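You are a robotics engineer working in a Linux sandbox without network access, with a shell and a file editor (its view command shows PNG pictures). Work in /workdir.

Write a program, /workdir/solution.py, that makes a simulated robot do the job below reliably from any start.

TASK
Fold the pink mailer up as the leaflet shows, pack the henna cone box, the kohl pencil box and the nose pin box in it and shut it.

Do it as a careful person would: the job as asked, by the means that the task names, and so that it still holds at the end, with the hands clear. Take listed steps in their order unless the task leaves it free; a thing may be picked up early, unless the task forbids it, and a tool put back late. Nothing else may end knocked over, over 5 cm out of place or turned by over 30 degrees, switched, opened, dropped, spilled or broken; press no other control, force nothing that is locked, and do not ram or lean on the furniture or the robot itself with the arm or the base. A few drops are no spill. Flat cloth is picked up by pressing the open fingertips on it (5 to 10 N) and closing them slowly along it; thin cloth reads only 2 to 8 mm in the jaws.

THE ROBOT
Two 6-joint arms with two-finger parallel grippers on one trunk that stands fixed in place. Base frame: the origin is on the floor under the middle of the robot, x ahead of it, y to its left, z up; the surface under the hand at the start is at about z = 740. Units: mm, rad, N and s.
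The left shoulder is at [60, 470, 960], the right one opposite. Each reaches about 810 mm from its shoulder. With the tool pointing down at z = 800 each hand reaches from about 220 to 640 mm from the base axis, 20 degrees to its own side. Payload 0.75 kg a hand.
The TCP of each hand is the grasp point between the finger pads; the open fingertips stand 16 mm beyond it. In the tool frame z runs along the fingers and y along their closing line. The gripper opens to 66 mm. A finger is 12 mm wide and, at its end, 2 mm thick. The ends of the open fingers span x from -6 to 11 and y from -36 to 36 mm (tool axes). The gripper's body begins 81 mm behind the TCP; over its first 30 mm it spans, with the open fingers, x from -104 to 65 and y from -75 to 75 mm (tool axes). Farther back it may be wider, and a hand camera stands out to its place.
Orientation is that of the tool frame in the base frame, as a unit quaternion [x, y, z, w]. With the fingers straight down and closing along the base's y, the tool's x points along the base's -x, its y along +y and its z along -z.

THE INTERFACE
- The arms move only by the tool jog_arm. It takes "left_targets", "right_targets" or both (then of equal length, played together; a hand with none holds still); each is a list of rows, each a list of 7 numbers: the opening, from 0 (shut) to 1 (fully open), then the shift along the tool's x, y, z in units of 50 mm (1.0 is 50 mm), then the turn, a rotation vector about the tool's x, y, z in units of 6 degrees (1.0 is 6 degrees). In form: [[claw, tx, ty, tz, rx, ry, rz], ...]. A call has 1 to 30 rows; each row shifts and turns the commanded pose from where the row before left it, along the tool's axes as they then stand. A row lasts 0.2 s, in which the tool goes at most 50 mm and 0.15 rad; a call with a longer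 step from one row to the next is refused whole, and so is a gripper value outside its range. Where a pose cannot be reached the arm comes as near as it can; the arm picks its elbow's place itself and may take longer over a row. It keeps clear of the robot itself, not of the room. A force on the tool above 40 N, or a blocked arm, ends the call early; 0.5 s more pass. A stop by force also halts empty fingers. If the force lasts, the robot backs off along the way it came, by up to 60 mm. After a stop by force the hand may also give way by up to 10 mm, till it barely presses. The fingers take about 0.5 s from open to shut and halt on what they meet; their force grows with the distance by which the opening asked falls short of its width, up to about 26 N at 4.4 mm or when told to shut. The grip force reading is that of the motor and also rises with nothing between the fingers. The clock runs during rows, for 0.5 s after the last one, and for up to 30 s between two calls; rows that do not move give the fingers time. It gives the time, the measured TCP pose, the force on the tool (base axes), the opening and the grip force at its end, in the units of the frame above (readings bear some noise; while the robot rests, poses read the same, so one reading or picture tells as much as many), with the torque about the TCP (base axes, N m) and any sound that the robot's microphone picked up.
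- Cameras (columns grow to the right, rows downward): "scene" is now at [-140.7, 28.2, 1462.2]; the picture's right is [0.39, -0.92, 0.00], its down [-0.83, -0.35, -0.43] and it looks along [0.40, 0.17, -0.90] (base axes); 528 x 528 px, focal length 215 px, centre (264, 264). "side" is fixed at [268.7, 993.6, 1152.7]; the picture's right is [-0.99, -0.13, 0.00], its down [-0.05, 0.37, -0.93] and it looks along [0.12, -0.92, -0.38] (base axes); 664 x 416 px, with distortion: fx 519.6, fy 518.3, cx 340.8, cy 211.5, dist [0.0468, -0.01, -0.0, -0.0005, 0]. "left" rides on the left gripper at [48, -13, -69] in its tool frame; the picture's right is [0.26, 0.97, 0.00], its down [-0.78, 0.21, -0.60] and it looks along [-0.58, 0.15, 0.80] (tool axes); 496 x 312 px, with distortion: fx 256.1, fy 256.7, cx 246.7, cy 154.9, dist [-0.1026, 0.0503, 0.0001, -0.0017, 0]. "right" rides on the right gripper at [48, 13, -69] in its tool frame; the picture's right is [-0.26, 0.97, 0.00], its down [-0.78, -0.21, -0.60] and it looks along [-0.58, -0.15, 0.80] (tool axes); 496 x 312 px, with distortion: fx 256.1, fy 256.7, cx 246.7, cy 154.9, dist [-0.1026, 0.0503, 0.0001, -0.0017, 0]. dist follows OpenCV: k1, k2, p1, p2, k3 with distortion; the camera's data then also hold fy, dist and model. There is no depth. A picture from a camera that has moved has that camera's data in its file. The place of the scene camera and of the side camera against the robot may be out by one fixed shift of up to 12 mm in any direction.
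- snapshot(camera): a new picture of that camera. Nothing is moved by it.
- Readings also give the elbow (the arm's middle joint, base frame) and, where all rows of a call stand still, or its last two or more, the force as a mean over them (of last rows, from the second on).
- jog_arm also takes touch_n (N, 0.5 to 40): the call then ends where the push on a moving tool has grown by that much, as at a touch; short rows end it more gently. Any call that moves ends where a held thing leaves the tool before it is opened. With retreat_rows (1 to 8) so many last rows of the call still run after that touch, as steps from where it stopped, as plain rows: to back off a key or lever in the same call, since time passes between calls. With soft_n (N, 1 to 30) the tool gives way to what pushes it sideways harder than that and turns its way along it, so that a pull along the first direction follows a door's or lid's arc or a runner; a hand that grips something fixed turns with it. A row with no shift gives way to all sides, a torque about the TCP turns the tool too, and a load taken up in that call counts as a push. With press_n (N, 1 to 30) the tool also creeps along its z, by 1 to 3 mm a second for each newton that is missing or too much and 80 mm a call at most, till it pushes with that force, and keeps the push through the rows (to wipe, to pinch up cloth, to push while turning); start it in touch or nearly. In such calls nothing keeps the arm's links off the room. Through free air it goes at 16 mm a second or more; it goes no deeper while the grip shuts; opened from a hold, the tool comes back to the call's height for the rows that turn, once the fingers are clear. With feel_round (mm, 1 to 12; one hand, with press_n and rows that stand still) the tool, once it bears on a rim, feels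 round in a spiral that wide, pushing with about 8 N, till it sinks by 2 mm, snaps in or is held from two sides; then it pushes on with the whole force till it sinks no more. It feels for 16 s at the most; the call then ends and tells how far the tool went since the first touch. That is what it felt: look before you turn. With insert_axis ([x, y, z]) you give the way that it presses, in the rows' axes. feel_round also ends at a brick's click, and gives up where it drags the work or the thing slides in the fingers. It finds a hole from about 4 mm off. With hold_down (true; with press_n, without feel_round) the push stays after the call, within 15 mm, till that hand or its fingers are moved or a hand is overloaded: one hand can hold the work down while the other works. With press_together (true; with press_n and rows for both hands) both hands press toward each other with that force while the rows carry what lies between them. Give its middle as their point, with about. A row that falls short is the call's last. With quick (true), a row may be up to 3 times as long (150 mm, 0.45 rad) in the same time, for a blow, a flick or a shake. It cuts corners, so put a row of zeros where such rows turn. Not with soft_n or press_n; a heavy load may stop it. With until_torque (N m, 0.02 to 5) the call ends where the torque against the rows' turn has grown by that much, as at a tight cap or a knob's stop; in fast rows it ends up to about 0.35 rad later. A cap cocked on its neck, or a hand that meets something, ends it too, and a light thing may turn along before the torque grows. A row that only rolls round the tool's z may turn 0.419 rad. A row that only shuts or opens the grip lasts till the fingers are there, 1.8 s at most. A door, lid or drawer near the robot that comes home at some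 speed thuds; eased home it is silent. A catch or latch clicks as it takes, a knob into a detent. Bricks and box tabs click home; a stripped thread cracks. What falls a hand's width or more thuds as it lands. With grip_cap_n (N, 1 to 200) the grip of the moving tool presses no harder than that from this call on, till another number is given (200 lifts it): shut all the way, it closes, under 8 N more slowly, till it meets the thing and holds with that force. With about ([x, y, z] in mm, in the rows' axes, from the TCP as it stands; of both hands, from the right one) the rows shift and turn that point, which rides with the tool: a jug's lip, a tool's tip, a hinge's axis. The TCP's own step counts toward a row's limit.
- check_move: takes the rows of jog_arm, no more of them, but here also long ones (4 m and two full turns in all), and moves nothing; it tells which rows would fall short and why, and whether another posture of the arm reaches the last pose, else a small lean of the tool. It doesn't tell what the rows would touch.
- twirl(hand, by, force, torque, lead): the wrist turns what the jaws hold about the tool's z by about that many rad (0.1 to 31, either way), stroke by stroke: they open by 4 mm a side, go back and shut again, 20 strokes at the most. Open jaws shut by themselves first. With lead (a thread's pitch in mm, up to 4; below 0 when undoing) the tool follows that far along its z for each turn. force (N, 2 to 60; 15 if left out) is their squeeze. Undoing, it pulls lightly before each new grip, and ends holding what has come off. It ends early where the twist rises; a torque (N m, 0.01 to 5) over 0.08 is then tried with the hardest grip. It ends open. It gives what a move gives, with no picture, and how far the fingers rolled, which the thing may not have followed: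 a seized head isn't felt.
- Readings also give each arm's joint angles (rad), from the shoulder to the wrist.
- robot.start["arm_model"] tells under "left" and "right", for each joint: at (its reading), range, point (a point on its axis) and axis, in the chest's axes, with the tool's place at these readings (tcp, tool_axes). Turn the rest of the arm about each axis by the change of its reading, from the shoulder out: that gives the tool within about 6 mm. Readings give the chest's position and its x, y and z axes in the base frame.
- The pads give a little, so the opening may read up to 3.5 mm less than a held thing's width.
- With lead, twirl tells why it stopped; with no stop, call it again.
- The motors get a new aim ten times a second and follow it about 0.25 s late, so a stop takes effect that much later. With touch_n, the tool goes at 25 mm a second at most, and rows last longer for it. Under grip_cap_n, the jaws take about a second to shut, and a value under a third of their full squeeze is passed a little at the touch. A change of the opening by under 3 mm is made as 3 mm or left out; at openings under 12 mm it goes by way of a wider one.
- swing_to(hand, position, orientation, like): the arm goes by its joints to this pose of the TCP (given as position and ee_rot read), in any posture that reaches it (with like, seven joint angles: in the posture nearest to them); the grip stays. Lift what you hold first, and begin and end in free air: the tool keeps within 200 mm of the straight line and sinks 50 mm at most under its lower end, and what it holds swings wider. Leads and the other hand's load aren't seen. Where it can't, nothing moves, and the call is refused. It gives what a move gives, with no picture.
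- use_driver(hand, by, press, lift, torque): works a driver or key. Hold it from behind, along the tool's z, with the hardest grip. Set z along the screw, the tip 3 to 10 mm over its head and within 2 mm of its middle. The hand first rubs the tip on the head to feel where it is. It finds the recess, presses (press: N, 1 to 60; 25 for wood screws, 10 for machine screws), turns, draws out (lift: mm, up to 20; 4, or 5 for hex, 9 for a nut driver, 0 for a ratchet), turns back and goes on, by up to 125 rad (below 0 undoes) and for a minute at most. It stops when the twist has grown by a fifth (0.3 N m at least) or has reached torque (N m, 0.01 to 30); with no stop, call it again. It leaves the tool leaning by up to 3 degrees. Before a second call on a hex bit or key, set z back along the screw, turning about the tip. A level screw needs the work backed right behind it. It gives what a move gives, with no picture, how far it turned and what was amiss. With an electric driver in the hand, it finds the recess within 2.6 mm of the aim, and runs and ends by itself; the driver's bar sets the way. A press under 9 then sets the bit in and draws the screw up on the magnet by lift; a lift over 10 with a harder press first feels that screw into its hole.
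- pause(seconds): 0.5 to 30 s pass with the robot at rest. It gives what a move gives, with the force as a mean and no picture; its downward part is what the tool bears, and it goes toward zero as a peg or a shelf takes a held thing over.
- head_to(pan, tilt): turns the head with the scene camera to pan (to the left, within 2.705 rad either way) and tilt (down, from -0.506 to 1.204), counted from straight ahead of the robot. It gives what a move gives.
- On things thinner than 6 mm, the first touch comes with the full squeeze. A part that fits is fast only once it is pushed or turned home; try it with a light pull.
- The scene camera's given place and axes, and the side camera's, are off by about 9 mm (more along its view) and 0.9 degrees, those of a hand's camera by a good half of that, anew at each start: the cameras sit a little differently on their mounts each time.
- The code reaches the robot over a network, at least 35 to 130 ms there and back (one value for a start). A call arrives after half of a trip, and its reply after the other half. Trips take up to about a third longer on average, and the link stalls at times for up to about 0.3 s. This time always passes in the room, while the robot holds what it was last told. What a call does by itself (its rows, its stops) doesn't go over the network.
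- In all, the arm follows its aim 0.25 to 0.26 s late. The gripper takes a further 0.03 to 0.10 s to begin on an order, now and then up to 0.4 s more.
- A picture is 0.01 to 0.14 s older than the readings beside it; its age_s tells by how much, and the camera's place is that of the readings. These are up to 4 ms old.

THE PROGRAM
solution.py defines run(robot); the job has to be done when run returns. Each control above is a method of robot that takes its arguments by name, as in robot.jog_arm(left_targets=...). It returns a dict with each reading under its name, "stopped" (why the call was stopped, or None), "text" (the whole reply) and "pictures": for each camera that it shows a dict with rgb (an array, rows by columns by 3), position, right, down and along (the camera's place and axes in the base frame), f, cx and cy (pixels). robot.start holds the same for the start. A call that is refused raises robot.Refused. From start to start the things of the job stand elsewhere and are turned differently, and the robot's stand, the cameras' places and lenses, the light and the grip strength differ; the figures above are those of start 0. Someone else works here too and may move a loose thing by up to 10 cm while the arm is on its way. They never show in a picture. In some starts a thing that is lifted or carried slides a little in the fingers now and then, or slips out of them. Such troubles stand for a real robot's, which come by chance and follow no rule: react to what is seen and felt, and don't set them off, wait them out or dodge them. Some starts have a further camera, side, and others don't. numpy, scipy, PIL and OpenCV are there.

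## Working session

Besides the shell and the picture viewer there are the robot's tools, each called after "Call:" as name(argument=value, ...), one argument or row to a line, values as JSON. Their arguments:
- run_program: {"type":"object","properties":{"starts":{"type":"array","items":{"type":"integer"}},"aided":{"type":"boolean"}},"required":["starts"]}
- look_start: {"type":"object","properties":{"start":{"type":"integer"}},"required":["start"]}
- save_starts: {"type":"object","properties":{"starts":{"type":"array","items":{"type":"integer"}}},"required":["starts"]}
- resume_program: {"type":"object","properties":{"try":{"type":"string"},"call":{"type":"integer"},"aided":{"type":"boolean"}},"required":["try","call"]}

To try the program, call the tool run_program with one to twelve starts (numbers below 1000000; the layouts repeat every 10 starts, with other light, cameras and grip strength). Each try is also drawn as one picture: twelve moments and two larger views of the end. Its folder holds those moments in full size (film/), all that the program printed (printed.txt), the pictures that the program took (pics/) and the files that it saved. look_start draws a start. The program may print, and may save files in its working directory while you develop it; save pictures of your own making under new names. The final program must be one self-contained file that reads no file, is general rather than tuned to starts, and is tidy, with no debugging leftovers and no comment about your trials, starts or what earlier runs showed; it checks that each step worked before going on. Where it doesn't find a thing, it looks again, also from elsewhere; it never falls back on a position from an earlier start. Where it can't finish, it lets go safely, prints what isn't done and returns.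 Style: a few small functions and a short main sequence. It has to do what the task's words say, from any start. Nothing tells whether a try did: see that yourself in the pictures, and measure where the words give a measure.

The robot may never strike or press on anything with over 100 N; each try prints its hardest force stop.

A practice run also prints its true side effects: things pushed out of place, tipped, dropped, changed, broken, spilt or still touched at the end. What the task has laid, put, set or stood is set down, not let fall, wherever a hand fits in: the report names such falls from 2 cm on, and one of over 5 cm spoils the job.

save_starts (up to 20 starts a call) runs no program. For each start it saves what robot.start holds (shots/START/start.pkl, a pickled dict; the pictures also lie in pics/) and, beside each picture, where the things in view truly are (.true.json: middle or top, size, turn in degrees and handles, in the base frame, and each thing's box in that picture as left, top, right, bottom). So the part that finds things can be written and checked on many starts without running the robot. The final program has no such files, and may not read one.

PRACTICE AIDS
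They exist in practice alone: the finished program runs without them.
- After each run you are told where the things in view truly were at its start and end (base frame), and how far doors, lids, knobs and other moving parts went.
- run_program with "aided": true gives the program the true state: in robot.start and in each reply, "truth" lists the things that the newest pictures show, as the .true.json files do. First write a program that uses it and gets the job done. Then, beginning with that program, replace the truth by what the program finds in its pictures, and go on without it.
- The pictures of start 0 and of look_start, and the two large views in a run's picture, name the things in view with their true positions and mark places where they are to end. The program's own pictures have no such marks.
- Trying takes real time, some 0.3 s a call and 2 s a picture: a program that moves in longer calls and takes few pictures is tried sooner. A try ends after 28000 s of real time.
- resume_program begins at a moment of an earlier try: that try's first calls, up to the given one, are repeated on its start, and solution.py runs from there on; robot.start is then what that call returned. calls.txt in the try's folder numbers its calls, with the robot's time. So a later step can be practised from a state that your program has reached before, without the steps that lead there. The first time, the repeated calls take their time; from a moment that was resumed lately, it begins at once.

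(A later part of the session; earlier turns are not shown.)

```bash
cd /workdir; cat job.py
```

```text
from boxes import *


def lean(degrees, towards):
    """The way the fingers point when the hand leans by so much towards that compass direction."""
    return -turn((0, 0, 1), towards) @ turn((0, 1, 0), degrees)[:, 2]


def posed(p, tilt, towards, roll=0):
    """The hand leaning by tilt towards a compass direction; unrolled, its camera is on its lower side."""
    R = turn((0, 0, 1), towards) @ turn((0, 1, 0), tilt) @ np.diag([1, -1, -1]) @ turn((0, 0, 1), roll)
    return frame(R, p)


def clear_of_body(tip):
    """Whether the hand keeps off the feet of the arms and the edge of the plate on which they stand."""
    x, y, z = carry(tip, HAND_CORNERS).T
    from_feet, from_plate = np.hypot(x - 60, np.abs(y) - 470), np.hypot(np.maximum(x - 168, 0), np.maximum(z - 835, 0))
    return np.all((from_plate > 22) & ((from_feet > 135) | (z > 930)))


def within_reach(arm, tip, rise=100):
    q = arm.solve(above(tip, rise), arm.zero, anew=True) if clear_of_body(tip) else None
    return q is not None and abs(q[5]) < 2.6 and q[4] > 0.25 and arm.solve(tip, q) is not None


def facing(arm, place):
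    """A level frame at this place, with its x towards the arm's shoulder."""
    x, y, z = place[:3, 3]
    return flat(x, y, np.degrees(np.arctan2(arm.pivots[1][1] - y, arm.pivots[1][0] - x)), z)


def look_at(rig, arm, place):
    """A close picture of this place, or None if it is too far."""
    for tilt in (0, 10, -10, 20, -20, -30, -40, 30):
        tip = facing(arm, place) @ posed((0, 0, 0), tilt, 0) @ frame(p=(50, 0, -170))
        if within_reach(arm, tip, 0):
            rig.grip({arm: JAW}, rows=1, grip_cap_n=200)
            park(rig, rig.other(arm))
            rig.swing({arm: tip})
            return rig.look(arm)


def guesses(rig, name):
    """Places where the box may be, each with an arm to look there: where it was left, then where it shows."""
    if name in rig.places:
        yield rig.places[name]
    for x, y in ((0, 0), (-30, 220), (110, -110)):
        rig.swing({arm: frame(p=(x, y * arm.side, 0)) @ parked(arm) for arm in rig.arms})
        found = [fit for arm in (None, *rig.arms) for fit in spot_box(rig.look(arm), name, TABLE, 30)]
        for _, place in sorted(found, key=lambda fit: fit[0]):
            yield rig.left if place[1, 3] > 0 else rig.right, place


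def find_box(rig, name):
    """The arm that is over the box, and the box's frame."""
    for arm, place in guesses(rig, name):
        for _ in range(3):
            picture = look_at(rig, arm, place)
            found = spot_box(picture, name, place[2, 3], BOXES[name][3]) if picture else []
            if not found:
                break
            before, place = place, found[0][1]
            if apart(before, place)[0] < 30:
                rig.places[name] = arm, place
                rig.box(name, place)  # dbg
                return arm, place
    raise Failed(f'the {name} is not to be found')


def grasps(size, most):
    """Fingertip frames for taking a box across its width, in its own frame, the most upright first."""
    leans = itertools.product(range(-most, most + 1, 12), (0, -7, 7) if most > 36 else (0,))
    for along, across in sorted(leans, key=lambda t: abs(t[0]) + 4 * abs(t[1])):
        for yaw in (0, 180) + (90, 270) * (most > 36 and size[0] < JAW - 8):
            R = turn((0, 0, 1), yaw) @ turn((1, 0, 0), across) @ turn((0, 1, 0), along) @ hand((0, 0, 0))[:3, :3]
            yield frame(R, (4 * R[0, 2], 4 * R[1, 2], 5.5 + abs(along) / 20 + abs(across) / 3))


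def plan_shift(arm, size, box, places, most=48):
    """A grasp on the box and the first of the places to which it can take it."""
    for grasp in grasps(size, most):
        for place in places if within_reach(arm, box @ grasp) else ():
            if within_reach(arm, place @ grasp):
                return grasp, place


def take(rig, arm, name, box, grasp):
    """Lift the box; tells whether it is in the hand."""
    tip, size = box @ grasp, BOXES[name][0]
    spare = 24 if apart(box, rig.base)[0] > 70 else 12      # the mailer's walls leave the fingers little room
    rig.swing({arm: above(tip, 100)})
    rig.move({arm: [above(tip, 28)]}, pace=20, exact=True)
    there = lies_at(rig.look(arm), name, box) or apart(box, rig.missed)[0] < 4      # found there anew: it has not moved
    rig.missed = frame() if there else box
    if there:
        rig.grip({arm: min(JAW, abs(grasp[:3, 1]) @ size + spare)}, rows=2)
        rig.move({arm: [tip]}, pace=6, loaded=True)
        rig.grip({arm: 0}, rows=3, grip_cap_n=7)
        rig.carrying = arm.gap > 10
        print('grip', arm.gap, grasp[:3, 2])  # dbg
    rig.move({arm: [above(tip, 100)]}, pace=15)
    rig.carrying = rig.carrying and arm.gap > 10
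    return rig.carrying


def set_down(rig, arm, tip):
    if arm.gap < 10:
        raise Stopped('the box has slipped from the fingers')
    rig.move({arm: [above(tip, 10)]}, pace=10, exact=True)
    rig.move({arm: [tip]}, pace=4, free=False, loaded=True)
    rig.carrying = False
    rig.grip({arm: min(JAW, arm.gap + 9)}, rows=3, grip_cap_n=200)
    rig.move({arm: [above(tip, 100)]}, pace=12, loaded=True)


def withdraw(rig, arm):
    """After a move that was cut short: lower what the hand holds till it touches, let go and rise."""
    if rig.carrying and arm.gap > arm.opening + 10:
        down = arm.tip()[2, :3] * (TABLE - arm.tip()[2, 3]) / 30
        rig.jog({arm: [[0, *down / 50, 0, 0, 0]] * 30}, touch_n=8)
        rig.recover()
    opening, rig.carrying = min(JAW, arm.gap + 12) if rig.carrying else JAW, False
    rig.grip({arm: opening}, rows=3, grip_cap_n=200)
    rig.move({arm: [above(arm.tip(), max(10, TABLE + 120 - arm.tip()[2, 3]))]}, pace=10, free=False)


@contextlib.contextmanager
def guarded(rig, arm):
    """Take a move that is cut short as a try that has failed."""
    try:
        yield
    except Stopped as stop:
        print(f'The {arm.name} hand lets go to try again: {stop}')
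        print('STOP', traceback.format_exc(limit=4).replace('\n', ' ')[-420:])  # dbg
        withdraw(rig, arm)


def room(name, box, blank):
    """How far the box is from being in the way of the blank and of the hands that fold it."""
    hull = cv2.convexHull(np.float32(np.vstack([panel[3] for panel in PANELS.values()])))
    points = carry(box, np.r_[corners(BOXES[name][0])[::2], [(0, 0, 0)]])
    gaps = [-cv2.pointPolygonTest(hull, p[:2], True) - 25 * t for t in np.linspace(0, 1, 5)
            for p in carry(np.linalg.inv(between(blank, HOME, t)), points)]
    return min(*gaps, abs(box[1, 3] - HOME[1, 3]) - 240)


def free_places(rig, arm, name, box):
    """Places on bare table and out of the mailer's way, on the arm's side; the nearest to the box first."""
    size, picture, found = BOXES[name][0], rig.pictures[0], []
    area = list(itertools.product(np.linspace(-0.5, 0.5, 15), np.linspace(-0.5, 0.5, 9), [0])) * np.add(size, 50)
    bare = np.float32((picture.hsv[..., 1] < 0.25) & (picture.hsv[..., 2] > 0.5))
    places = [flat(x, y * arm.side, yaw) for x in range(270, 560, 15) for y in range(265, 540, 15) for yaw in (0, 90)]
    for place in sorted(places, key=lambda place: apart(place, box)[0]):
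        if np.all(sample(bare, picture.pixels(carry(place, area))) > 0.5) and room(name, place, rig.base) > 30:
            found += [place, place @ flat(0, 0, 180, 0)]
    return found[:60]


def rake(rig, arm, name, box):
    """Draw a box that is too far to be gripped towards the shoulder, with the fingertips behind it or else on it."""
    size, place = BOXES[name][0], facing(arm, box)
    depth = np.abs(place[:3, 0] @ box[:3, :3]) @ size / 2
    for (x, w), tilt in itertools.product(((-depth - 16, 9), (0, size[2] - 4)), range(16, 66, 4)):
        first, last = (place @ posed((x + pull, 0, w), tilt, 0) for pull in (0, 64))
        if within_reach(arm, first, 40):
            rig.grip({arm: 26}, rows=1)
            rig.swing({arm: above(first, 40)})
            rig.move({arm: [first, last, above(last, 60)]}, pace=8, free=False)
            rig.places[name] = arm, last @ np.linalg.inv(first) @ box
            return
    raise Failed(f'the {name} is out of reach')


def put_aside(rig, arm, name, box):
    plan = plan_shift(arm, BOXES[name][0], box, free_places(rig, arm, name, box))
    if plan is None:
        return rake(rig, arm, name, box)
    grasp, place = plan
    if take(rig, arm, name, box, grasp):
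        rig.swing({arm: above(place @ grasp, 100)})
        rig.places[name] = arm, place
        set_down(rig, arm, place @ grasp)


def clear_way(rig):
    """Put aside the boxes that lie on the blank or on its way to the place of work."""
    for name in BOXES:
        for _ in range(8):
            park(rig)
            blank = locate(rig)
            arm, box = find_box(rig, name)
            if room(name, box, blank) > 12:
                break
            with guarded(rig, arm):
                put_aside(rig, arm, name, box)
        else:
            raise Failed(f'the {name} is in the way')


def put_in(rig, arm, name, box, grasp, inside):
    if take(rig, arm, name, box, grasp):
        over = above(inside @ grasp, 100 - inside[2, 3])
        rig.swing({arm: rig.base @ frame(p=(-25, 235 * arm.side, 0)) @ over})
        rig.move({arm: [rig.base @ frame(p=(-10, 0, 0)) @ over]}, pace=20)
        rig.places[name] = arm, locate(rig) @ inside
        rig.move({arm: [above(rig.base @ over, -25)]}, pace=10, exact=True)
        set_down(rig, arm, rig.base @ inside @ grasp)


def pack_box(rig, name, level, most):
    """Lay the box along the middle of the mailer at this level, with the hand leaning by most degrees or less."""
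    size = BOXES[name][0]
    for _ in range(8):
        park(rig)
        mailer = locate(rig)
        arm, box = find_box(rig, name)
        if np.all(np.abs(carry(np.linalg.inv(mailer) @ box, corners(size))[:, :2]) < (46, 80)):
            return
        plan = plan_shift(arm, size, box, [mailer @ flat(0, 0, yaw, level) for yaw in (90, 270)], most)
        with guarded(rig, arm):
            if plan is None:
                put_aside(rig, arm, name, box)
            else:
                put_in(rig, arm, name, box, plan[0], np.linalg.inv(mailer) @ plan[1])
    raise Failed(f'the {name} is not in the mailer')


def pack(rig):
    level = CARD
    for name, most in zip(BOXES, (12, 24, 36)):
        pack_box(rig, name, level, most)
        level += BOXES[name][0][2]
    park(rig)


# ---------------------------------------------------------------- holding the mailer

def approach(rig, arm, spot, height):
    """Bring the hand over this spot of the mailer, wherever that lies by then; gives the spot's frame."""
    for _ in range(4):
        before = rig.base
        rig.swing({arm: above(before @ spot, height)})
        if near(before, locate(rig), 12):
            return rig.base @ spot
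    raise Failed('the mailer does not lie still')


def slide(rig, spots, force):
    """Take the mailer to the place of work under fingertips that press on these spots."""
    rig.move({arm: [arm.pressing(between(rig.base, HOME, t) @ spot, (0, 0, -force)) for t in np.linspace(0, 1, 10)]
              for arm, spot in spots.items()}, pace=8, free=False)
    for _ in range(2):
        lack = {arm: (HOME @ spot - arm.tip())[:3, 3] * (1, 1, 0) for arm, spot in spots.items()}
        rig.move({arm: [frame(p=lack[arm]) @ arm.tip(arm.goal)] for arm in spots}, pace=4, free=False)
    rig.base = HOME


def drag_spot(arm, blank):
    """A spot on this arm's side of the blank, well away from the slits in which a fingertip could catch."""
    for tilt, u in itertools.product((15, 30, 42), (25, 88, -25, 180, -88)):
        spot = posed((u, 122 * arm.side, 6), tilt, 100 * arm.side)
        way = [above(between(blank, HOME, t) @ spot, -25) for t in (0, 0.3, 0.6, 1)]
        if way[0][0, 3] > 295 and all(within_reach(arm, tip, 85) for tip in way):
            return spot
    raise Failed('the mailer is out of reach')


def drag(rig, blank):
    """Slide the flat blank to the place of work with both hands."""
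    spots = {arm: drag_spot(arm, blank) for arm in rig.arms}
    rig.grip({arm: 0 for arm in spots}, rows=1)
    rig.swing({arm: above(blank @ spot, 60) for arm, spot in spots.items()})
    rig.move({arm: [above(blank @ spot, 6)] for arm, spot in spots.items()}, exact=True)
    if near(blank, locate(rig), 15):
        rig.move({arm: [arm.pressing(rig.base @ spot, (0, 0, -10))] for arm, spot in spots.items()}, pace=3, free=False)
        slide(rig, spots, 10)
        blank = HOME
    for height, pace in ((12, 5), (60, 30)):
        rig.move({arm: [above(blank @ spot, height)] for arm, spot in spots.items()}, pace, free=False)
    rig.grip({arm: JAW for arm in spots}, rows=1)


def lay_out(rig):
    """Clear the blank, draw it to the place of work and calibrate there once more."""
    for _ in range(9):
        if not (rig.places and all(room(name, box, rig.base) > 0 for name, (_, box) in rig.places.items())):
            clear_way(rig)
        elif not near(rig.base, HOME, 9):
            drag(rig, rig.base)
        elif len(rig.surveys) == 1:
            survey(rig)
        else:
            return
        park(rig)
        locate(rig)
    raise Failed('the mailer could not be drawn to the place of work')


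def press_down(rig, arm, force, inward=0):
    tip = above(arm.pinned, 4)
    rig.move({arm: [tip, arm.pressing(tip, (0, -inward * arm.side, -force))]}, pace=3, free=False)


def pin(rig, arm, spot, force=24, height=110):
    """Hold the mailer down with the open fingertips on this spot."""
    rig.grip({arm: JAW}, rows=1, grip_cap_n=200)
    for _ in range(4):
        arm.pinned = tip = approach(rig, arm, spot, height)
        rig.move({arm: [above(tip, 10)]}, exact=True)
        press_down(rig, arm, force)
        if near(tip, locate(rig) @ spot, 15):
            if near(rig.base, HOME, 30):
                return
            slide(rig, {arm: above(spot, 4)}, 12)
            arm.pinned = HOME @ spot
        unpin(rig, arm)
    raise Failed('the mailer cannot be held down')


def unpin(rig, arm, height=110):
    rig.move({arm: [above(arm.pinned, 14)]}, pace=5, free=False)
    rig.move({arm: [above(arm.pinned, height)]})


def astride(s, v, w, tilt=0, gap=0, u=0, back=0):
    """The hand across a side wall, its inner fingertip v from the middle at the height w.

    It leans outwards by tilt and towards the robot by back; a gap below 0 places the outer fingertip."""
    tip = hand((u, s * v, w), lean(tilt, 90 * s)) @ frame(turn((0, -1, 0), back))
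    return tip @ frame(p=(0, s * gap / 2, 0))


@contextlib.contextmanager
def hold_side(rig, arm):
    """Pinch a finished side wall and press it down on the table."""
    rig.grip({arm: 34}, rows=1, grip_cap_n=200)
    tip = approach(rig, arm, astride(arm.side, 95, 36, u=-11, back=30), 70)
    rig.move({arm: [above(tip, 40), tip]}, pace=12)
    rig.grip({arm: 0}, rows=3)
    if arm.gap < 4:
        raise Failed('a side wall is not between the fingers')
< truncated lines 343-629 >
...g.fitted['inner', s]
        far, close = (behind_side(rig, arm, outer, inner, np.clip(90 - outer - inner, 0, 55), x, 0) for x in (110, 20))
        rig.grip({arm: JAW}, rows=1, grip_cap_n=200)
        rig.swing({arm: far})
        rig.move({arm: [close]}, pace=12, free=False)
    rig.grip({arm: 0}, rows=3, grip_cap_n=12)
    rig.push(arm, [held(a) for a in np.linspace(min(outer + 15, 90), 90, 6)], pace=6)
    rig.grip({arm: 14}, rows=2)


def crease_side(rig, arm):
    """Raise a side wall, and bend it inwards at all its creases."""
    def at(*key):
        return behind_side(rig, arm, *key)
    raise_side(rig, arm)
    rig.move({arm: [(at(90, 5, 3, 28), 28)]}, pace=4, free=False)
    rig.push(arm, [at(90, *k) for k in ((20, 10, 32), (40, 20, 37), (60, 30), (82, 40), (105, 30), (125, 20))], pace=6)
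    set_crease(rig)
    rig.move({arm: [at(85, 110, 25), at(70, 95, 30), at(55, 80, 30), at(45, 70, 30)]}, pace=8, free=False)
    rig.move({arm: [above(arm.tip(arm.goal), 50)]})
    rig.angles['top', arm.side] = 7


def take_back_ear(rig):
    """Grip the right back ear, as a handle for the back wall; gives the hand's frame for each angle of that wall."""
    arm = rig.right
    for _ in range(3):
        def at(a, base=rig.base):
            p = carry(folded('back', {'back': a}), (101, -94.9, 34))
            return base @ posed(p, np.interp(a, (66, 100), (3, 43)), 180, 180)
        rig.grip({arm: 40}, rows=1, grip_cap_n=200)
        rig.swing({arm: above(at(0), 70)})
        rig.move({arm: [at(0)]}, pace=15)
        rig.grip({arm: 0}, rows=3, grip_cap_n=12)
        if arm.gap > 0.5:
            return at
        let_go(rig, arm)
        locate(rig)
    raise Failed('the back ear is not between the fingers')


def raise_back(rig):
    """Raise the back wall by its ear; the right hand keeps it up and holds the mailer down."""
    left, right = rig.arms
    pin(rig, left, posed((6, 25, 3), 15, 180, 180), height=120)
    at = take_back_ear(rig)
    rig.push(right, [at(a) for a in (10, 20, 30, 40, 50, 60, 66, 66)], pace=6, stride=3)
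    rig.grip({right: 0}, rows=3, grip_cap_n=200)
    rig.move({right: [right.pressing(at(66), (0, 0, -14))]}, pace=3, free=False)
    unpin(rig, left, 75)
    rig.move({left: [frame(p=(0, 25, 140)) @ left.pinned]})
    park(rig, left)
    for angles in ((75, 83), (92,), (100,)):
        rig.move({right: [right.pressing(at(a), (0, 0, -14)) for a in angles]}, pace=5, free=False)
    rig.angles['lid'] = -1
    if not stands(rig, {'back': 88}):
        raise Failed('the back wall is not up')


def close_side(rig, arm):
    """Roll a side wall in over the ears, and keep it pinched."""
    s, rig.clicked = arm.side, False
    keys = path([(147, 84, 212, 10), (111, 93, 174, 14), (70, 87, 131, 21), (58, 77, 104, 24), (57, 68, 100, 18),
                 (59, 52, 100, 8), (65, 39, 100, 2), (75, 33, 100, 0), (89, 31, 100, 0)], 2)

    def at(inner, w, outer, tilt):
        gap = min(JAW, (outer - inner) / np.cos(np.radians(tilt)))
        return rig.base @ astride(s, inner, w, tilt, gap, -11, 30), gap
    for _ in range(3):
        with guarded(rig, arm):
            rig.grip({arm: JAW}, rows=1, grip_cap_n=200)
            rig.swing({arm: above(at(*keys[0])[0], 45)})
            rig.move({arm: [at(*keys[0])]})
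            rig.push(arm, [at(*key) for key in keys[1:]], pace=5, stride=1)
            rig.grip({arm: 0})
            rig.peek('closed')  # dbg
            if not 5 < arm.gap < 18:
                raise Stopped('the side wall is caught')
            return rig.angles.update({('outer', s): 90, ('top', s): 55, ('inner', s): 123,
                                      ('front ear', s): 90, ('back ear', s): 90})
        locate(rig)
    raise Failed(f'the {arm.name} side wall does not close')


def bend_lid_back(rig, arm):
    """Crease the lid backwards, out of the hands' way."""
    def at(a):
        p = carry(folded('lid', {'back': 90, 'lid': -a}), (211.6, -45, CARD + 2))
        return rig.base @ posed(p, np.interp(a, (0, 80), (44, 25)), np.interp(a, (0, 80), (-165, -135)))
    rig.grip({arm: 0}, rows=1)
    rig.swing({arm: frame(p=(-15, 0, 0)) @ at(-12)})
    rig.move({arm: [at(a) for a in range(-10, 101, 10)]}, pace=12, free=False)
    set_crease(rig)
    rig.move({arm: [at(a) for a in range(90, 29, -10)]}, pace=15, free=False)


def rock(rig, arm):
    """Ease the pinched side wall up and down, so that it slips between the fingers, till its tabs click."""
    for _ in range(3):
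        if not rig.clicked:
            rig.bear(arm, (3, 0, 16))
            rig.bear(arm, (0, 0, -14))


def press_top(rig, arm, most=35):
    """Press on the top of the side wall that the other hand pinches, with the flank of the shut fingers."""
    other, s = rig.other(arm), -arm.side
    rig.grip({arm: 0}, rows=1, grip_cap_n=200)
    rig.bear(other, (0, 0, -18))
    wall = carry(np.linalg.inv(rig.base), other.tip()[:3, 3])[1]

    def at(beyond, w):
        return rig.base @ posed((15, wall + s * beyond, w), 68, -90 * s, -96 * s)
    rig.swing({arm: at(-75, 150)})
    rig.move({arm: [at(-35, 88), at(11, 80)]}, pace=10, exact=True)
    rig.move({arm: [at(11, 68)]}, pace=3, free=False)
    rig.grip({other: 0}, rows=2, grip_cap_n=10)
    with contextlib.suppress(Stopped):
        for force in (20, 28, 34, 39, 43, 47, 50, 53, 56):
            rig.bear(arm, force * np.array([0.13, 0.22 * s, -1]))
            if arm.force[2] > (31 if rig.clicked else most) or s * (arm.tip() - other.tip())[1, 3] < 4:
                break
        rock(rig, other)
        rig.move({arm: [at(11, 72)]}, pace=3, free=False)
    rig.peek(f'press{force} {rig.clicked}'); print('presser', *[carry(np.linalg.inv(rig.base), a.tip()[:3, 3]) for a in (arm, other)], round(wall, 1))  # dbg
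    rig.move({arm: [at(11, 84)]}, pace=3, free=False)
    rig.move({arm: [at(-75, 150)]}, pace=15)
    rig.grip({other: 0}, rows=2, grip_cap_n=200)


def latch_side(rig, arm):
    """Have the other hand press the side wall that this one pinches, till its tabs click into the base."""
    for most in (35, 35, 42):
        press_top(rig, rig.other(arm), most)
        rig.angles.update({('top', arm.side): 87, ('inner', arm.side): 93, 'front': 88})
        locate(rig)
        if rig.clicked:
            return
    raise Failed(f'the tabs of the {arm.name} side wall do not click')


def fold_walls(rig):
    left, right = rig.arms
    pin(rig, right, posed((40, -40, 3), 25, -60, 180))
    achieve(rig, crease_side, left, {('outer', 1): 48, ('inner', 1): 65}, 13)
    achieve(rig, straighten_front, left, {'front': 84})
    park(rig, left)
    unpin(rig, right)
    park(rig)
    rig.mark('prep')  # dbg
    raise_back(rig)
    close_side(rig, left)
    let_go(rig, right)
    locate(rig)
    achieve(rig, bend_lid_back, right, {'lid': -51})
    latch_side(rig, left)
    rig.mark('left')  # dbg
    achieve(rig, crease_side, right, {('outer', -1): 46, ('inner', -1): 61}, 13)
    close_side(rig, right)
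    let_go(rig, left)
    park(rig, left)
    locate(rig)
    latch_side(rig, right)
    let_go(rig, right)
    park(rig)
    for arm in rig.arms:
        with hold_side(rig, arm):
            press_top(rig, rig.other(arm))
    if not stands(rig, {('outer', 1): 90, ('outer', -1): 90, 'back': 90, 'front': 90}):
        raise Failed('the walls have sprung open')


# ---------------------------------------------------------------- the lid

def fold_wing(rig, arm):
    """Turn a wing of the lid up between loose fingers, then squeeze it over from the side."""
    s = arm.side
    lid = locate(rig) @ folded('lid', rig.fitted)

    def around(a, r=14):
        out = polar(1, a) - polar(0, a)
        return lid @ crease(176, 86.9 * s, 90 * s) @ hand(polar(r, a), -out - (skew * s, 0, 0), (-s, 0, 0))

    def across(y, z, tilt, gap):
        tip = by_finger(hand((0, y, z), lean(90 - tilt, 90), (-s, 0, 0)), (0, 0, 1), gap)
        return lid @ crease(186, 86.9 * s, 90 * s) @ tip, gap
    for skew in (0.6, 0.5, 0.4, 0.3, 0.2, 0.1, 0):
        if all(within_reach(arm, frame(p=(6, 0, 0)) @ around(a), 0) for a in (0, 105)):
            break
    rig.grip({arm: 44}, rows=1, grip_cap_n=200)
    rig.swing({arm: above(around(0, 80), 70)})
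    if rig.fitted['wing', s] < 30:
        rig.move({arm: [around(0, 80), around(0)]}, pace=15)
        rig.grip({arm: 8}, rows=3)
        rig.move({arm: [around(a) for a in range(15, 106, 15)]}, pace=8, free=False)
        rig.robot.pause(seconds=2)
        rig.move({arm: [(around(a), 22) for a in (90, 70, 50)] + [around(50, 75)]}, pace=12, free=False)
    rig.move({arm: [(around(15, 90), 46), across(75, 25, 8, 46)]})
    for key in ((30, 25, 6, 46), (14, 33, 3, 48), (0, 37, 0, 48), (-16, 36, 0, 42), (-34, 33, 0, 35), (-56, 25, 0, 25)):
        rig.move({arm: [across(*key)]}, pace=6, free=False)
    set_crease(rig)
    rig.move({arm: [across(-56, 63.5, 0, JAW)]}, pace=6, free=False)
    rig.move({arm: [across(39, 63.5, 0, JAW), above(across(39, 63.5, 0, JAW)[0], 80)]}, pace=15)


def fold_wings(rig):
    for arm in rig.arms:
        square_up(rig)
        rig.angles['lid'] = -46
        achieve(rig, fold_wing, arm, {('wing', arm.side): 89}, 12, hold_side)


def behind_lid(rig, a):
    """The shut left hand behind the lid's edge, with the lid at the angle a."""
    p = carry(folded('lid', {'back': 90, 'lid': a}), (207.6, 62, np.interp(a, (0, 70), (-10, -4))))
    return rig.base @ posed(p, np.interp(a, (-20, 70), (78, 45)), 90)


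def raise_lid(rig, arm):
    first = behind_lid(rig, min(-64, rig.fitted['lid'] - 14))
    rig.grip({arm: 0}, rows=1)
    rig.swing({arm: above(first, 60) @ frame(p=(0, 0, -70))})
    rig.move({arm: [first @ frame(p=(0, 0, -60)), first]}, pace=20)
    rig.move({arm: [behind_lid(rig, a) for a in (*range(-50, 1, 10), 5)]}, pace=10, free=False)
    rig.move({arm: [behind_lid(rig, -15), frame(p=(0, 60, 40)) @ behind_lid(rig, -15)]}, pace=15, free=False)


def crease_flap(rig, arm):
    """Bend the tuck flap between loose fingers, which reach over its free edge."""
    def around(lid, flap, skew=16, r=8, v=-15):
        tip = hand((229.2 + r, v, CARD / 2), turn((0, 0, 1), skew) @ (-1, 0, 0), (0, 1, 0))
        return rig.base @ folded('flap', {'back': 90, 'lid': lid, 'flap': flap}) @ tip

    def over_edge(r):
        return frame(around(0, 0, 42)[:3, :3], around(rig.fitted['lid'], rig.fitted['flap'], 0, r, 20)[:3, 3])
    keys = [around(*key) for key in path([(-8, 0, 35), (-12, 25, 22), (-20, 55, 16), (-32, 88, 16), (-45, 122, 16)], 2)]
    rig.grip({arm: JAW}, rows=1)
    rig.swing({arm: over_edge(81)})
    rig.move({arm: [over_edge(38), around(-8, 0, 35, 38), keys[0]]}, pace=12, free=False)
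    rig.grip({arm: 7}, rows=3)
    rig.push(arm, keys[1:], pace=8, stride=1)
    set_crease(rig)
    rig.move({arm: [around(-22, 102), around(0, 82), (around(0, 68), 28)]}, pace=10, free=False)
    rig.move({arm: [around(0, 68, r=68)]}, pace=12, free=False)
    rig.move({arm: [frame(p=(0, 130, 0)) @ around(0, 68, r=68)]})


def lower_lid(rig, arm):
    """Crease the lid forwards, so that it rests half shut."""
    first = behind_lid(rig, -36)
    rig.grip({arm: 0}, rows=1)
    rig.swing({arm: first @ frame(p=(0, 0, -75))})
    rig.move({arm: [first]}, pace=20)
    rig.move({arm: [behind_lid(rig, a) for a in range(-30, 61, 10)]}, pace=10, free=False)
    rig.push(arm, [behind_lid(rig, a) for a in (66, 72)], pace=5, stride=1, settle=1)
    set_crease(rig)
    rig.move({arm: [behind_lid(rig, a) for a in range(60, 9, -10)]}, pace=15, free=False)
    rig.move({arm: [above(arm.tip(arm.goal), 25)]})


def on_lid(rig, lid, flap=0):
    """The hand and its opening, with one fingertip on the lid and the other on the flap, or else in front of it."""
    angles = {'back': 90, 'lid': lid, 'flap': flap}
    rear = carry(folded('lid', angles), (196.2, -25, -0.5))
    front = carry(folded('flap', angles), (262.2, -25, 0)) if flap else rear - (61, 0, 12)
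    tip = hand((rear + front) / 2, np.cross((0, 1, 0), rear - front), (0, 1, 0)) @ frame(turn((0, -1, 0), 22))
    return rig.base @ tip @ frame(p=(0, 0, -1)), np.linalg.norm(rear - front)


def press_lid(rig, arm):
    """Press the lid down, and feel whether it goes home."""
    rig.push(arm, [on_lid(rig, a) for a in (72, 80, 86, 90, 92)], pace=4, stride=1)
    rig.bear(arm, (0, 0, -18))
    rig.lid_home = arm.tip()[2, 3] < on_lid(rig, 84)[0][2, 3]
    print('home', arm.tip()[2, 3] - on_lid(rig, 84)[0][2, 3], arm.force)  # dbg
    if not rig.lid_home:
        raise Stopped('the lid does not go home')
    set_crease(rig)
    rig.move({arm: [on_lid(rig, 80)]}, pace=5, free=False)
    rig.move({arm: [above(on_lid(rig, 80)[0], 70)]})


def tuck_flap(rig, arm):
    """With one finger on the lid, bend the flap under with the other, lead it behind the front wall and press."""
    angles = path([(37, 62), (42, 80), (45, 96), (46, 110), (54, 111), (62, 111), (71, 108)], 2)
    keys, rig.lid_home = [on_lid(rig, lid, flap) for lid, flap in angles], False
    rig.grip({arm: keys[0][1]}, rows=1)
    rig.swing({arm: above(keys[0][0], 55)})
    rig.move({arm: keys[:1]}, pace=10)
    for k in range(1, len(keys), 4): rig.push(arm, keys[k:k + 4], pace=4, stride=1); rig.peek(f'flap{k}', names='lid flap')  # dbg
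    keys = keys[:1]  # dbg
    rig.push(arm, keys[1:], pace=4, stride=1)
    press_lid(rig, arm)


def shut(rig):
    for step, wanted, slack in ((raise_lid, {'lid': -16}, 20), (crease_flap, {'flap': 66}, 25),
                                (lower_lid, {'lid': 33}, 20), (tuck_flap, {'lid': SHUT, 'flap': 90}, 12)):
        achieve(rig, step, rig.left, wanted, slack, hold_top)
        rig.mark(step.__name__)  # dbg
    if not rig.lid_home:                    # pictures do not tell a lid that is just ajar from a shut one
        rig.swing({rig.left: above(on_lid(rig, 72)[0], 55)})
        press_lid(rig, rig.left)
        park(rig)
    rig.robot.pause(seconds=3)
    if not stands(rig, {'lid': SHUT}, 12):
        raise Failed('the lid does not stay shut')


# ---------------------------------------------------------------- the job

STAGES = {'finding the mailer': get_ready,
          'laying it out': lay_out,
          'folding the front wall and the ears': fold_front_and_ears,
          'folding the back and side walls': fold_walls,
          'folding the wings': fold_wings,
          'packing the boxes': pack,
          'shutting the lid': shut}


def run(robot):
    rig = Rig(robot)
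    for k, stage in enumerate(STAGES.values()):
        try:
            stage(rig)
            rig.mark(stage.__name__)  # dbg
        except (Failed, robot.Refused) as trouble:
            print(f"Stopped: {trouble}. Not done: {', '.join(list(STAGES)[k:])}.")
            print(traceback.format_exc()[-900:]); rig.peek('failed')  # dbg
            for arm in rig.arms:
                with contextlib.suppress(Failed, robot.Refused):
                    withdraw(rig, arm)
            return
    print('The mailer is folded, packed and shut.')
```

```bash
cd /workdir; sed -n 340,632p job.py
```

```text
    rig.grip({arm: 0}, rows=3)
    if arm.gap < 4:
        raise Failed('a side wall is not between the fingers')
    rig.bear(arm, (0, 0, -14))
    yield
    let_go(rig, arm)
    park(rig)


def sideways(arm, v, w, tilt=71):
    """The open hand pointing at its side wall, with the fingertips level."""
    return posed((0, v * arm.side, w), tilt, 90 * arm.side)


def square_up(rig):
    """Take the folded mailer between the fingertips of both hands, and set it straight in front of the robot.

    Its frame is then known by the right hand's touch."""
    def both(base, v, height=0):
        tilt = np.interp(np.dot(apart(base, HOME), (1, 340)), (45, 65), (71, 45))   # steeper hands reach more places
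        return {arm: base @ sideways(arm, v, 52 + height, tilt) for arm in rig.arms}
    rig.grip({arm: JAW for arm in rig.arms}, rows=1, grip_cap_n=200)
    for _ in range(4):
        before = rig.base
        rig.swing(both(before, 122, 60))
        if near(before, locate(rig), 12):
            break
    for base, v, pace in ((rig.base, 122, 15), (rig.base, 97, 4), (HOME, 97, 4)):
        rig.move({arm: [tip] for arm, tip in both(base, v).items()}, pace, free=False)
    rig.move({rig.left: [both(HOME, 125)[rig.left]]}, pace=4, free=False)
    felt = rig.right.tip() @ np.linalg.inv(sideways(rig.right, 101.3, 0))
    rig.move({arm: [both(HOME, 125, height)[arm] for height in (0, 60)] for arm in rig.arms}, pace=15, free=False)
    park(rig)
    seen = locate(rig)
    rig.base = flat(seen[0, 3], felt[1, 3], heading(seen))
    print('felt', felt[:2, 3], round(heading(felt), 1), 'seen', seen[:2, 3], round(heading(seen), 1))  # dbg


@contextlib.contextmanager
def hold_top(rig, arm):
    """Press on the narrow top of a side wall, clear of the way of the wing."""
    aim = 92.5
    for _ in range(10):
        square_up(rig)
        arm.pinned = rig.base @ sideways(arm, aim, 69)
        rig.swing({arm: rig.base @ sideways(arm, 125, 110)})
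        rig.move({arm: [above(arm.pinned, 25), above(arm.pinned, 7)]}, pace=8, exact=True)
        press_down(rig, arm, 26, inward=2)
        _, v, w = np.abs(carry(np.linalg.inv(rig.base), arm.tip()[:3, 3]))
        print('top', aim, carry(np.linalg.inv(rig.base), arm.tip()[:3, 3]), arm.force)  # dbg
        if abs(v - 93.5) < 2.3 and w > 60:
            break
        aim += np.clip(0.5 * (93.5 - v), -1.5, 1.5)
        leave_top(rig, arm)
    else:
        raise Failed('the mailer cannot be held down')
    yield
    print('top', carry(np.linalg.inv(rig.base), arm.tip()[:3, 3]), arm.force)  # dbg
    leave_top(rig, arm)


def leave_top(rig, arm):
    rig.move({arm: [above(arm.tip(), 14), rig.base @ sideways(arm, 125, 100)]}, pace=6, free=False)
    park(rig)


def let_go(rig, arm, height=70):
    rig.move({arm: [arm.tip()]}, pace=6, free=False)
    rig.grip({arm: 30}, rows=3, grip_cap_n=200)
    rig.move({arm: [above(arm.tip(), height)]}, pace=10)


# ---------------------------------------------------------------- front wall and ears

def stands(rig, wanted, slack=20):
    """Look whether the hinges stand at about the wanted angles."""
    before = dict(rig.angles)
    rig.angles.update(wanted)
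    locate(rig, before)
    found = {hinge: measure(rig, hinge) for hinge in wanted}
    amiss = {hinge: angle for hinge, angle in found.items() if abs(angle - wanted[hinge]) > slack}
    rig.angles.update(amiss)
    return not amiss


def achieve(rig, step, arm, wanted, slack=20, hold=None):
    """Do the step with this arm, while the other may hold the mailer, till the hinges stand at the wanted angles."""
    for _ in range(3):
        allowed = 5
        with hold(rig, rig.other(arm)) if hold else contextlib.nullcontext(), guarded(rig, arm):
            step(rig, arm)
            allowed = slack
        if stands(rig, wanted, allowed):
            return
    raise Failed(f"the {arm.name} hand could not {step.__name__.replace('_', ' ')}")


def set_crease(rig):
    """Card springs back less after it has been held bent for a while."""
    rig.robot.pause(seconds=4)
    rig.peek('over')  # dbg


def by_finger(tip, side, gap=JAW):
    """The hand's frame that puts the finger on that side where the tip frame has the middle."""
    return tip @ frame(p=(0, -np.sign(tip[:3, 1] @ side) * gap / 2, 0))


def crease(u, v, towards):
    """A frame on a crease, with its y pointing out along the panel in that compass direction."""
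    return flat(u, v, towards - 90, 0)


def polar(r, degrees, behind=0):
    """A place in a crease's frame, r along the raised panel and so far behind its middle."""
    return carry(frame(turn((1, 0, 0), degrees), (0, 0, CARD / 2)), (0, r, -behind))


def upright(p, camera, tilt=5.5, gap=JAW):
    """The hand astride a crease, leaning outwards by tilt, with its outer fingertip at p."""
    return by_finger(hand(p, lean(tilt, 90), (camera, 0, 0)), (0, 1, 0), gap)


def path(keys, steps):
    """Rows of numbers, with so many more filled in between each and the next."""
    keys = np.array(keys, float)
    return [a + (b - a) * k / steps for a, b in zip(keys, keys[1:]) for k in range(steps)] + [keys[-1]]


def hover(rig, arm, M, r, camera):
    """Open the hand and bring it over the free edge of the panel that reaches r from the crease M."""
    rig.grip({arm: JAW}, rows=2, grip_cap_n=200)
    rig.swing({arm: M @ upright((0, r + 5, 75), camera)})


def lift_edge(rig, arm, M, r, camera, squeeze, last):
    """Press one finger's pad against the edge of a lying panel and raise it; tells if it is still there."""
    def at(v, w):
        return M @ upright((0, v, w), camera)
    hover(rig, arm, M, r, camera)
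    rig.move({arm: [at(r + 5, 9)]})
    for w in range(0, -7, -1):
        rig.move({arm: [at(r + 5, w)]}, pace=2, free=False)
        if arm.force[2] > 4.5:
            break
    rig.grip({arm: 0}, rows=3, grip_cap_n=squeeze)
    rig.move({arm: [at(r + 5, 2)]}, pace=1.5, free=False)
    gaps = [arm.gap]  # dbg
    for a in range(9, last + 1, 9):
        way = [at(*polar(r, a + k)[1:] + (16 - 2 * squeeze, 0.5)) for k in (-6, -3, 0)]
        rig.move({arm: way}, pace=1.5 + a / 30, free=False)
        gaps.append(arm.gap)  # dbg
        if arm.gap < 6:
            break
    rig.grip({arm: 0}, rows=3)
    print('lift', w, *[round(g) for g in gaps], arm.gap)  # dbg
    return arm.gap > 1.2


def kink(rig, arm, place, r, camera, last=27):
    """Bend a flat panel a little, so that its edge stays clear of the table; tells whether it came up."""
    lifted = any(lift_edge(rig, arm, locate(rig) @ place, r, camera, squeeze, last) and arm.gap > 2
                 for squeeze in (5, 6.5, 5.5))
    if lifted:
        set_crease(rig)
    hover(rig, arm, rig.base @ place, r, camera)
    return lifted


def stand_up(rig, arm, place, r, camera, held):
    """Stand up the kinked panel at this crease of the blank; it stays between the fingers, at the angles in held."""
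    rig.angles.update({hinge: min(angle, 8) for hinge, angle in held.items()})
    for squeeze in (5.5, 7, 6, 8, 5, 7):
        M = locate(rig) @ place
        if lift_edge(rig, arm, M, r, camera, squeeze, 54):
            w = min(arm.tip(arm.goal)[2, 3] - TABLE, r - 10)
            rig.move({arm: [M @ upright((0, -6, w), camera, gap=0)]}, pace=6, free=False)
        if arm.gap > 1.2:
            rig.grip({arm: 16}, rows=1)
            rig.move({arm: [M @ upright((0, 6, 0.65 * r), camera, gap=16)]}, pace=5, free=False)
            rig.grip({arm: 0}, rows=2)
            if arm.gap > 0.5:
                rig.angles.update(held)
                return locate(rig) @ place
        hover(rig, arm, M, r, camera)
    raise Failed('a panel could not be lifted')


def fold_over(rig, arm, M, r, camera, last, tilt=5.5):
    """Push the panel that stands between the fingers over to the last angle, and let it spring back."""
    def at(a, r=r):
        return M @ upright(polar(r, a, 2), camera, np.interp(a, (90, 145), (5.5, tilt)), 28)
    way = [at(a) for a in (*range(90, last - 5, 15), last)]
    rig.move({arm: [(way[0], 28)]}, pace=5, free=False)
    rig.push(arm, way[1:], settle=1)
    set_crease(rig)
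    rig.move({arm: way[-2::-1] + [at(70), at(60, r + 35), above(at(60, r + 35), 30)]}, pace=12, free=False)


def kink_front(rig):
    """Kink the front wall. Where it is too stiff to come up by its lying edge, an ear gives a better hold."""
    left, right = rig.arms
    for _ in range(4):
        pin(rig, right, posed((50, -30, 3), 40, -80, 180), 25, 90)
        if kink(rig, left, crease(-56.5, 20, 180), 63.1, -1):
            return
        park(rig, left)
        unpin(rig, right, 40)
        pin(rig, right, posed((-5, 60, 3), 38, -80, 180), 25, 90)
        if kink(rig, left, crease(-78, 94.9, 90), 52.8, -1, 18):
            kink(rig, left, crease(-56.5, 111, 180), 60.2, -1)
        unpin(rig, right, 40)
    raise Failed('the front wall cannot be lifted')


def fold_front(rig, arm):
    M = stand_up(rig, arm, crease(-56.5, 20, 180), 63.1, -1, {'front': 80, ('front ear', 1): -3, ('front ear', -1): -3})
    fold_over(rig, arm, M, 43, -1, 146)


def fold_front_ear(rig, arm):
    s = arm.side

    def behind(a):
        p = carry(folded(('front ear', s), {'front': 84, ('front ear', s): a}), (-70.5, s * 136.9, -0.5))
        return rig.base @ posed(p, 45, np.interp(a, (-10, 70), (100, 70)) * s, -90 * s)
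    start = frame(p=(-8, 0, 0)) @ behind(-35)
    rig.grip({arm: 0}, rows=1)
    rig.swing({arm: above(start, 100)})
    rig.move({arm: [start, behind(-35)]})
    rig.move({arm: [behind(a) for a in range(-15, 80, 15)]}, pace=10, free=False)
    rig.push(arm, [behind(a) for a in (90, 105, 120, 130, 136, 140)])
    set_crease(rig)
    rig.move({arm: [behind(a) for a in (120, 100, 80, 60)] + [above(behind(50), 90)]}, pace=12, free=False)


def fold_back_ear(rig, arm):
    s = arm.side
    edge = crease(84, 94.9 * s, 90 * s), 52.8, -s
    kink(rig, arm, *edge)
    fold_over(rig, arm, stand_up(rig, arm, *edge, {('back ear', s): 84}), 40, -s, 154, 20)


def fold_front_and_ears(rig):
    kink_front(rig)
    achieve(rig, fold_front, rig.left, {'front': 83})
    unpin(rig, rig.right, 20)
    for arm in rig.arms:
        s, other = arm.side, rig.other(arm)
        pin(rig, other, posed((50, -45 * s, 3), 25, -60 * s, 180))
        achieve(rig, fold_front_ear, arm, {('front ear', s): 84}, 60)
        achieve(rig, fold_back_ear, arm, {('back ear', s): 87})
        park(rig, arm)
        unpin(rig, other)
    park(rig)


# ---------------------------------------------------------------- back wall and side walls

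def straighten_front(rig, arm):
    def at(a):
        return rig.base @ posed(carry(folded('front', {'front': a}), (-104.5, 60, -1)), 25, 180)
    rig.grip({arm: 0}, rows=1)
    rig.swing({arm: above(at(60), 80)})
    rig.move({arm: [at(60)]})
    rig.push(arm, [at(a) for a in (75, 85, 93)], pace=5, settle=1)
    set_crease(rig)
    rig.move({arm: [at(65), above(at(60), 80)]}, pace=8, free=False)


def behind_side(rig, arm, outer, inner, tilt, x=42, gap=28):
    """The hand with its outer finger behind a side wall's free end, x from its crease, at these angles."""
    s = arm.side
    angles = {('outer', s): outer, ('top', s): inner / 2, ('inner', s): inner / 2}
    _, v, w = carry(folded(('inner', s), angles), (0, s * (168 + x), -1))
    return rig.base @ astride(s, s * v, w, tilt, -gap)


def raise_side(rig, arm):
    """Take a side wall by its free end, lying or already bent up, and draw it upright."""
    s, outer = arm.side, rig.angles.get(('outer', arm.side), 0)

    def held(a):
        return rig.base @ astride(s, 98.3 + 66 * np.cos(np.radians(a)), 30 + 61 * np.sin(np.radians(a)))
    if outer < 15:
        stand_up(rig, arm, crease(0, 164.5 * s, 90 * s), 65.7, -s, {('outer', s): 5, ('top', s): 18, ('inner', s): 68})
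        rig.grip({arm: 16}, rows=2)
        rig.move({arm: [held(0)]}, pace=5, free=False)
    else:
        inner = rig.fitted['top', s] + rig.fitted['inner', s]
        far, close = (behind_side(rig, arm, outer, inner, np.clip(90 - outer - inner, 0, 55), x, 0) for x in (110, 20))
        rig.grip({arm: JAW}, rows=1, grip_cap_n=200)
        rig.swing({arm: far})
```

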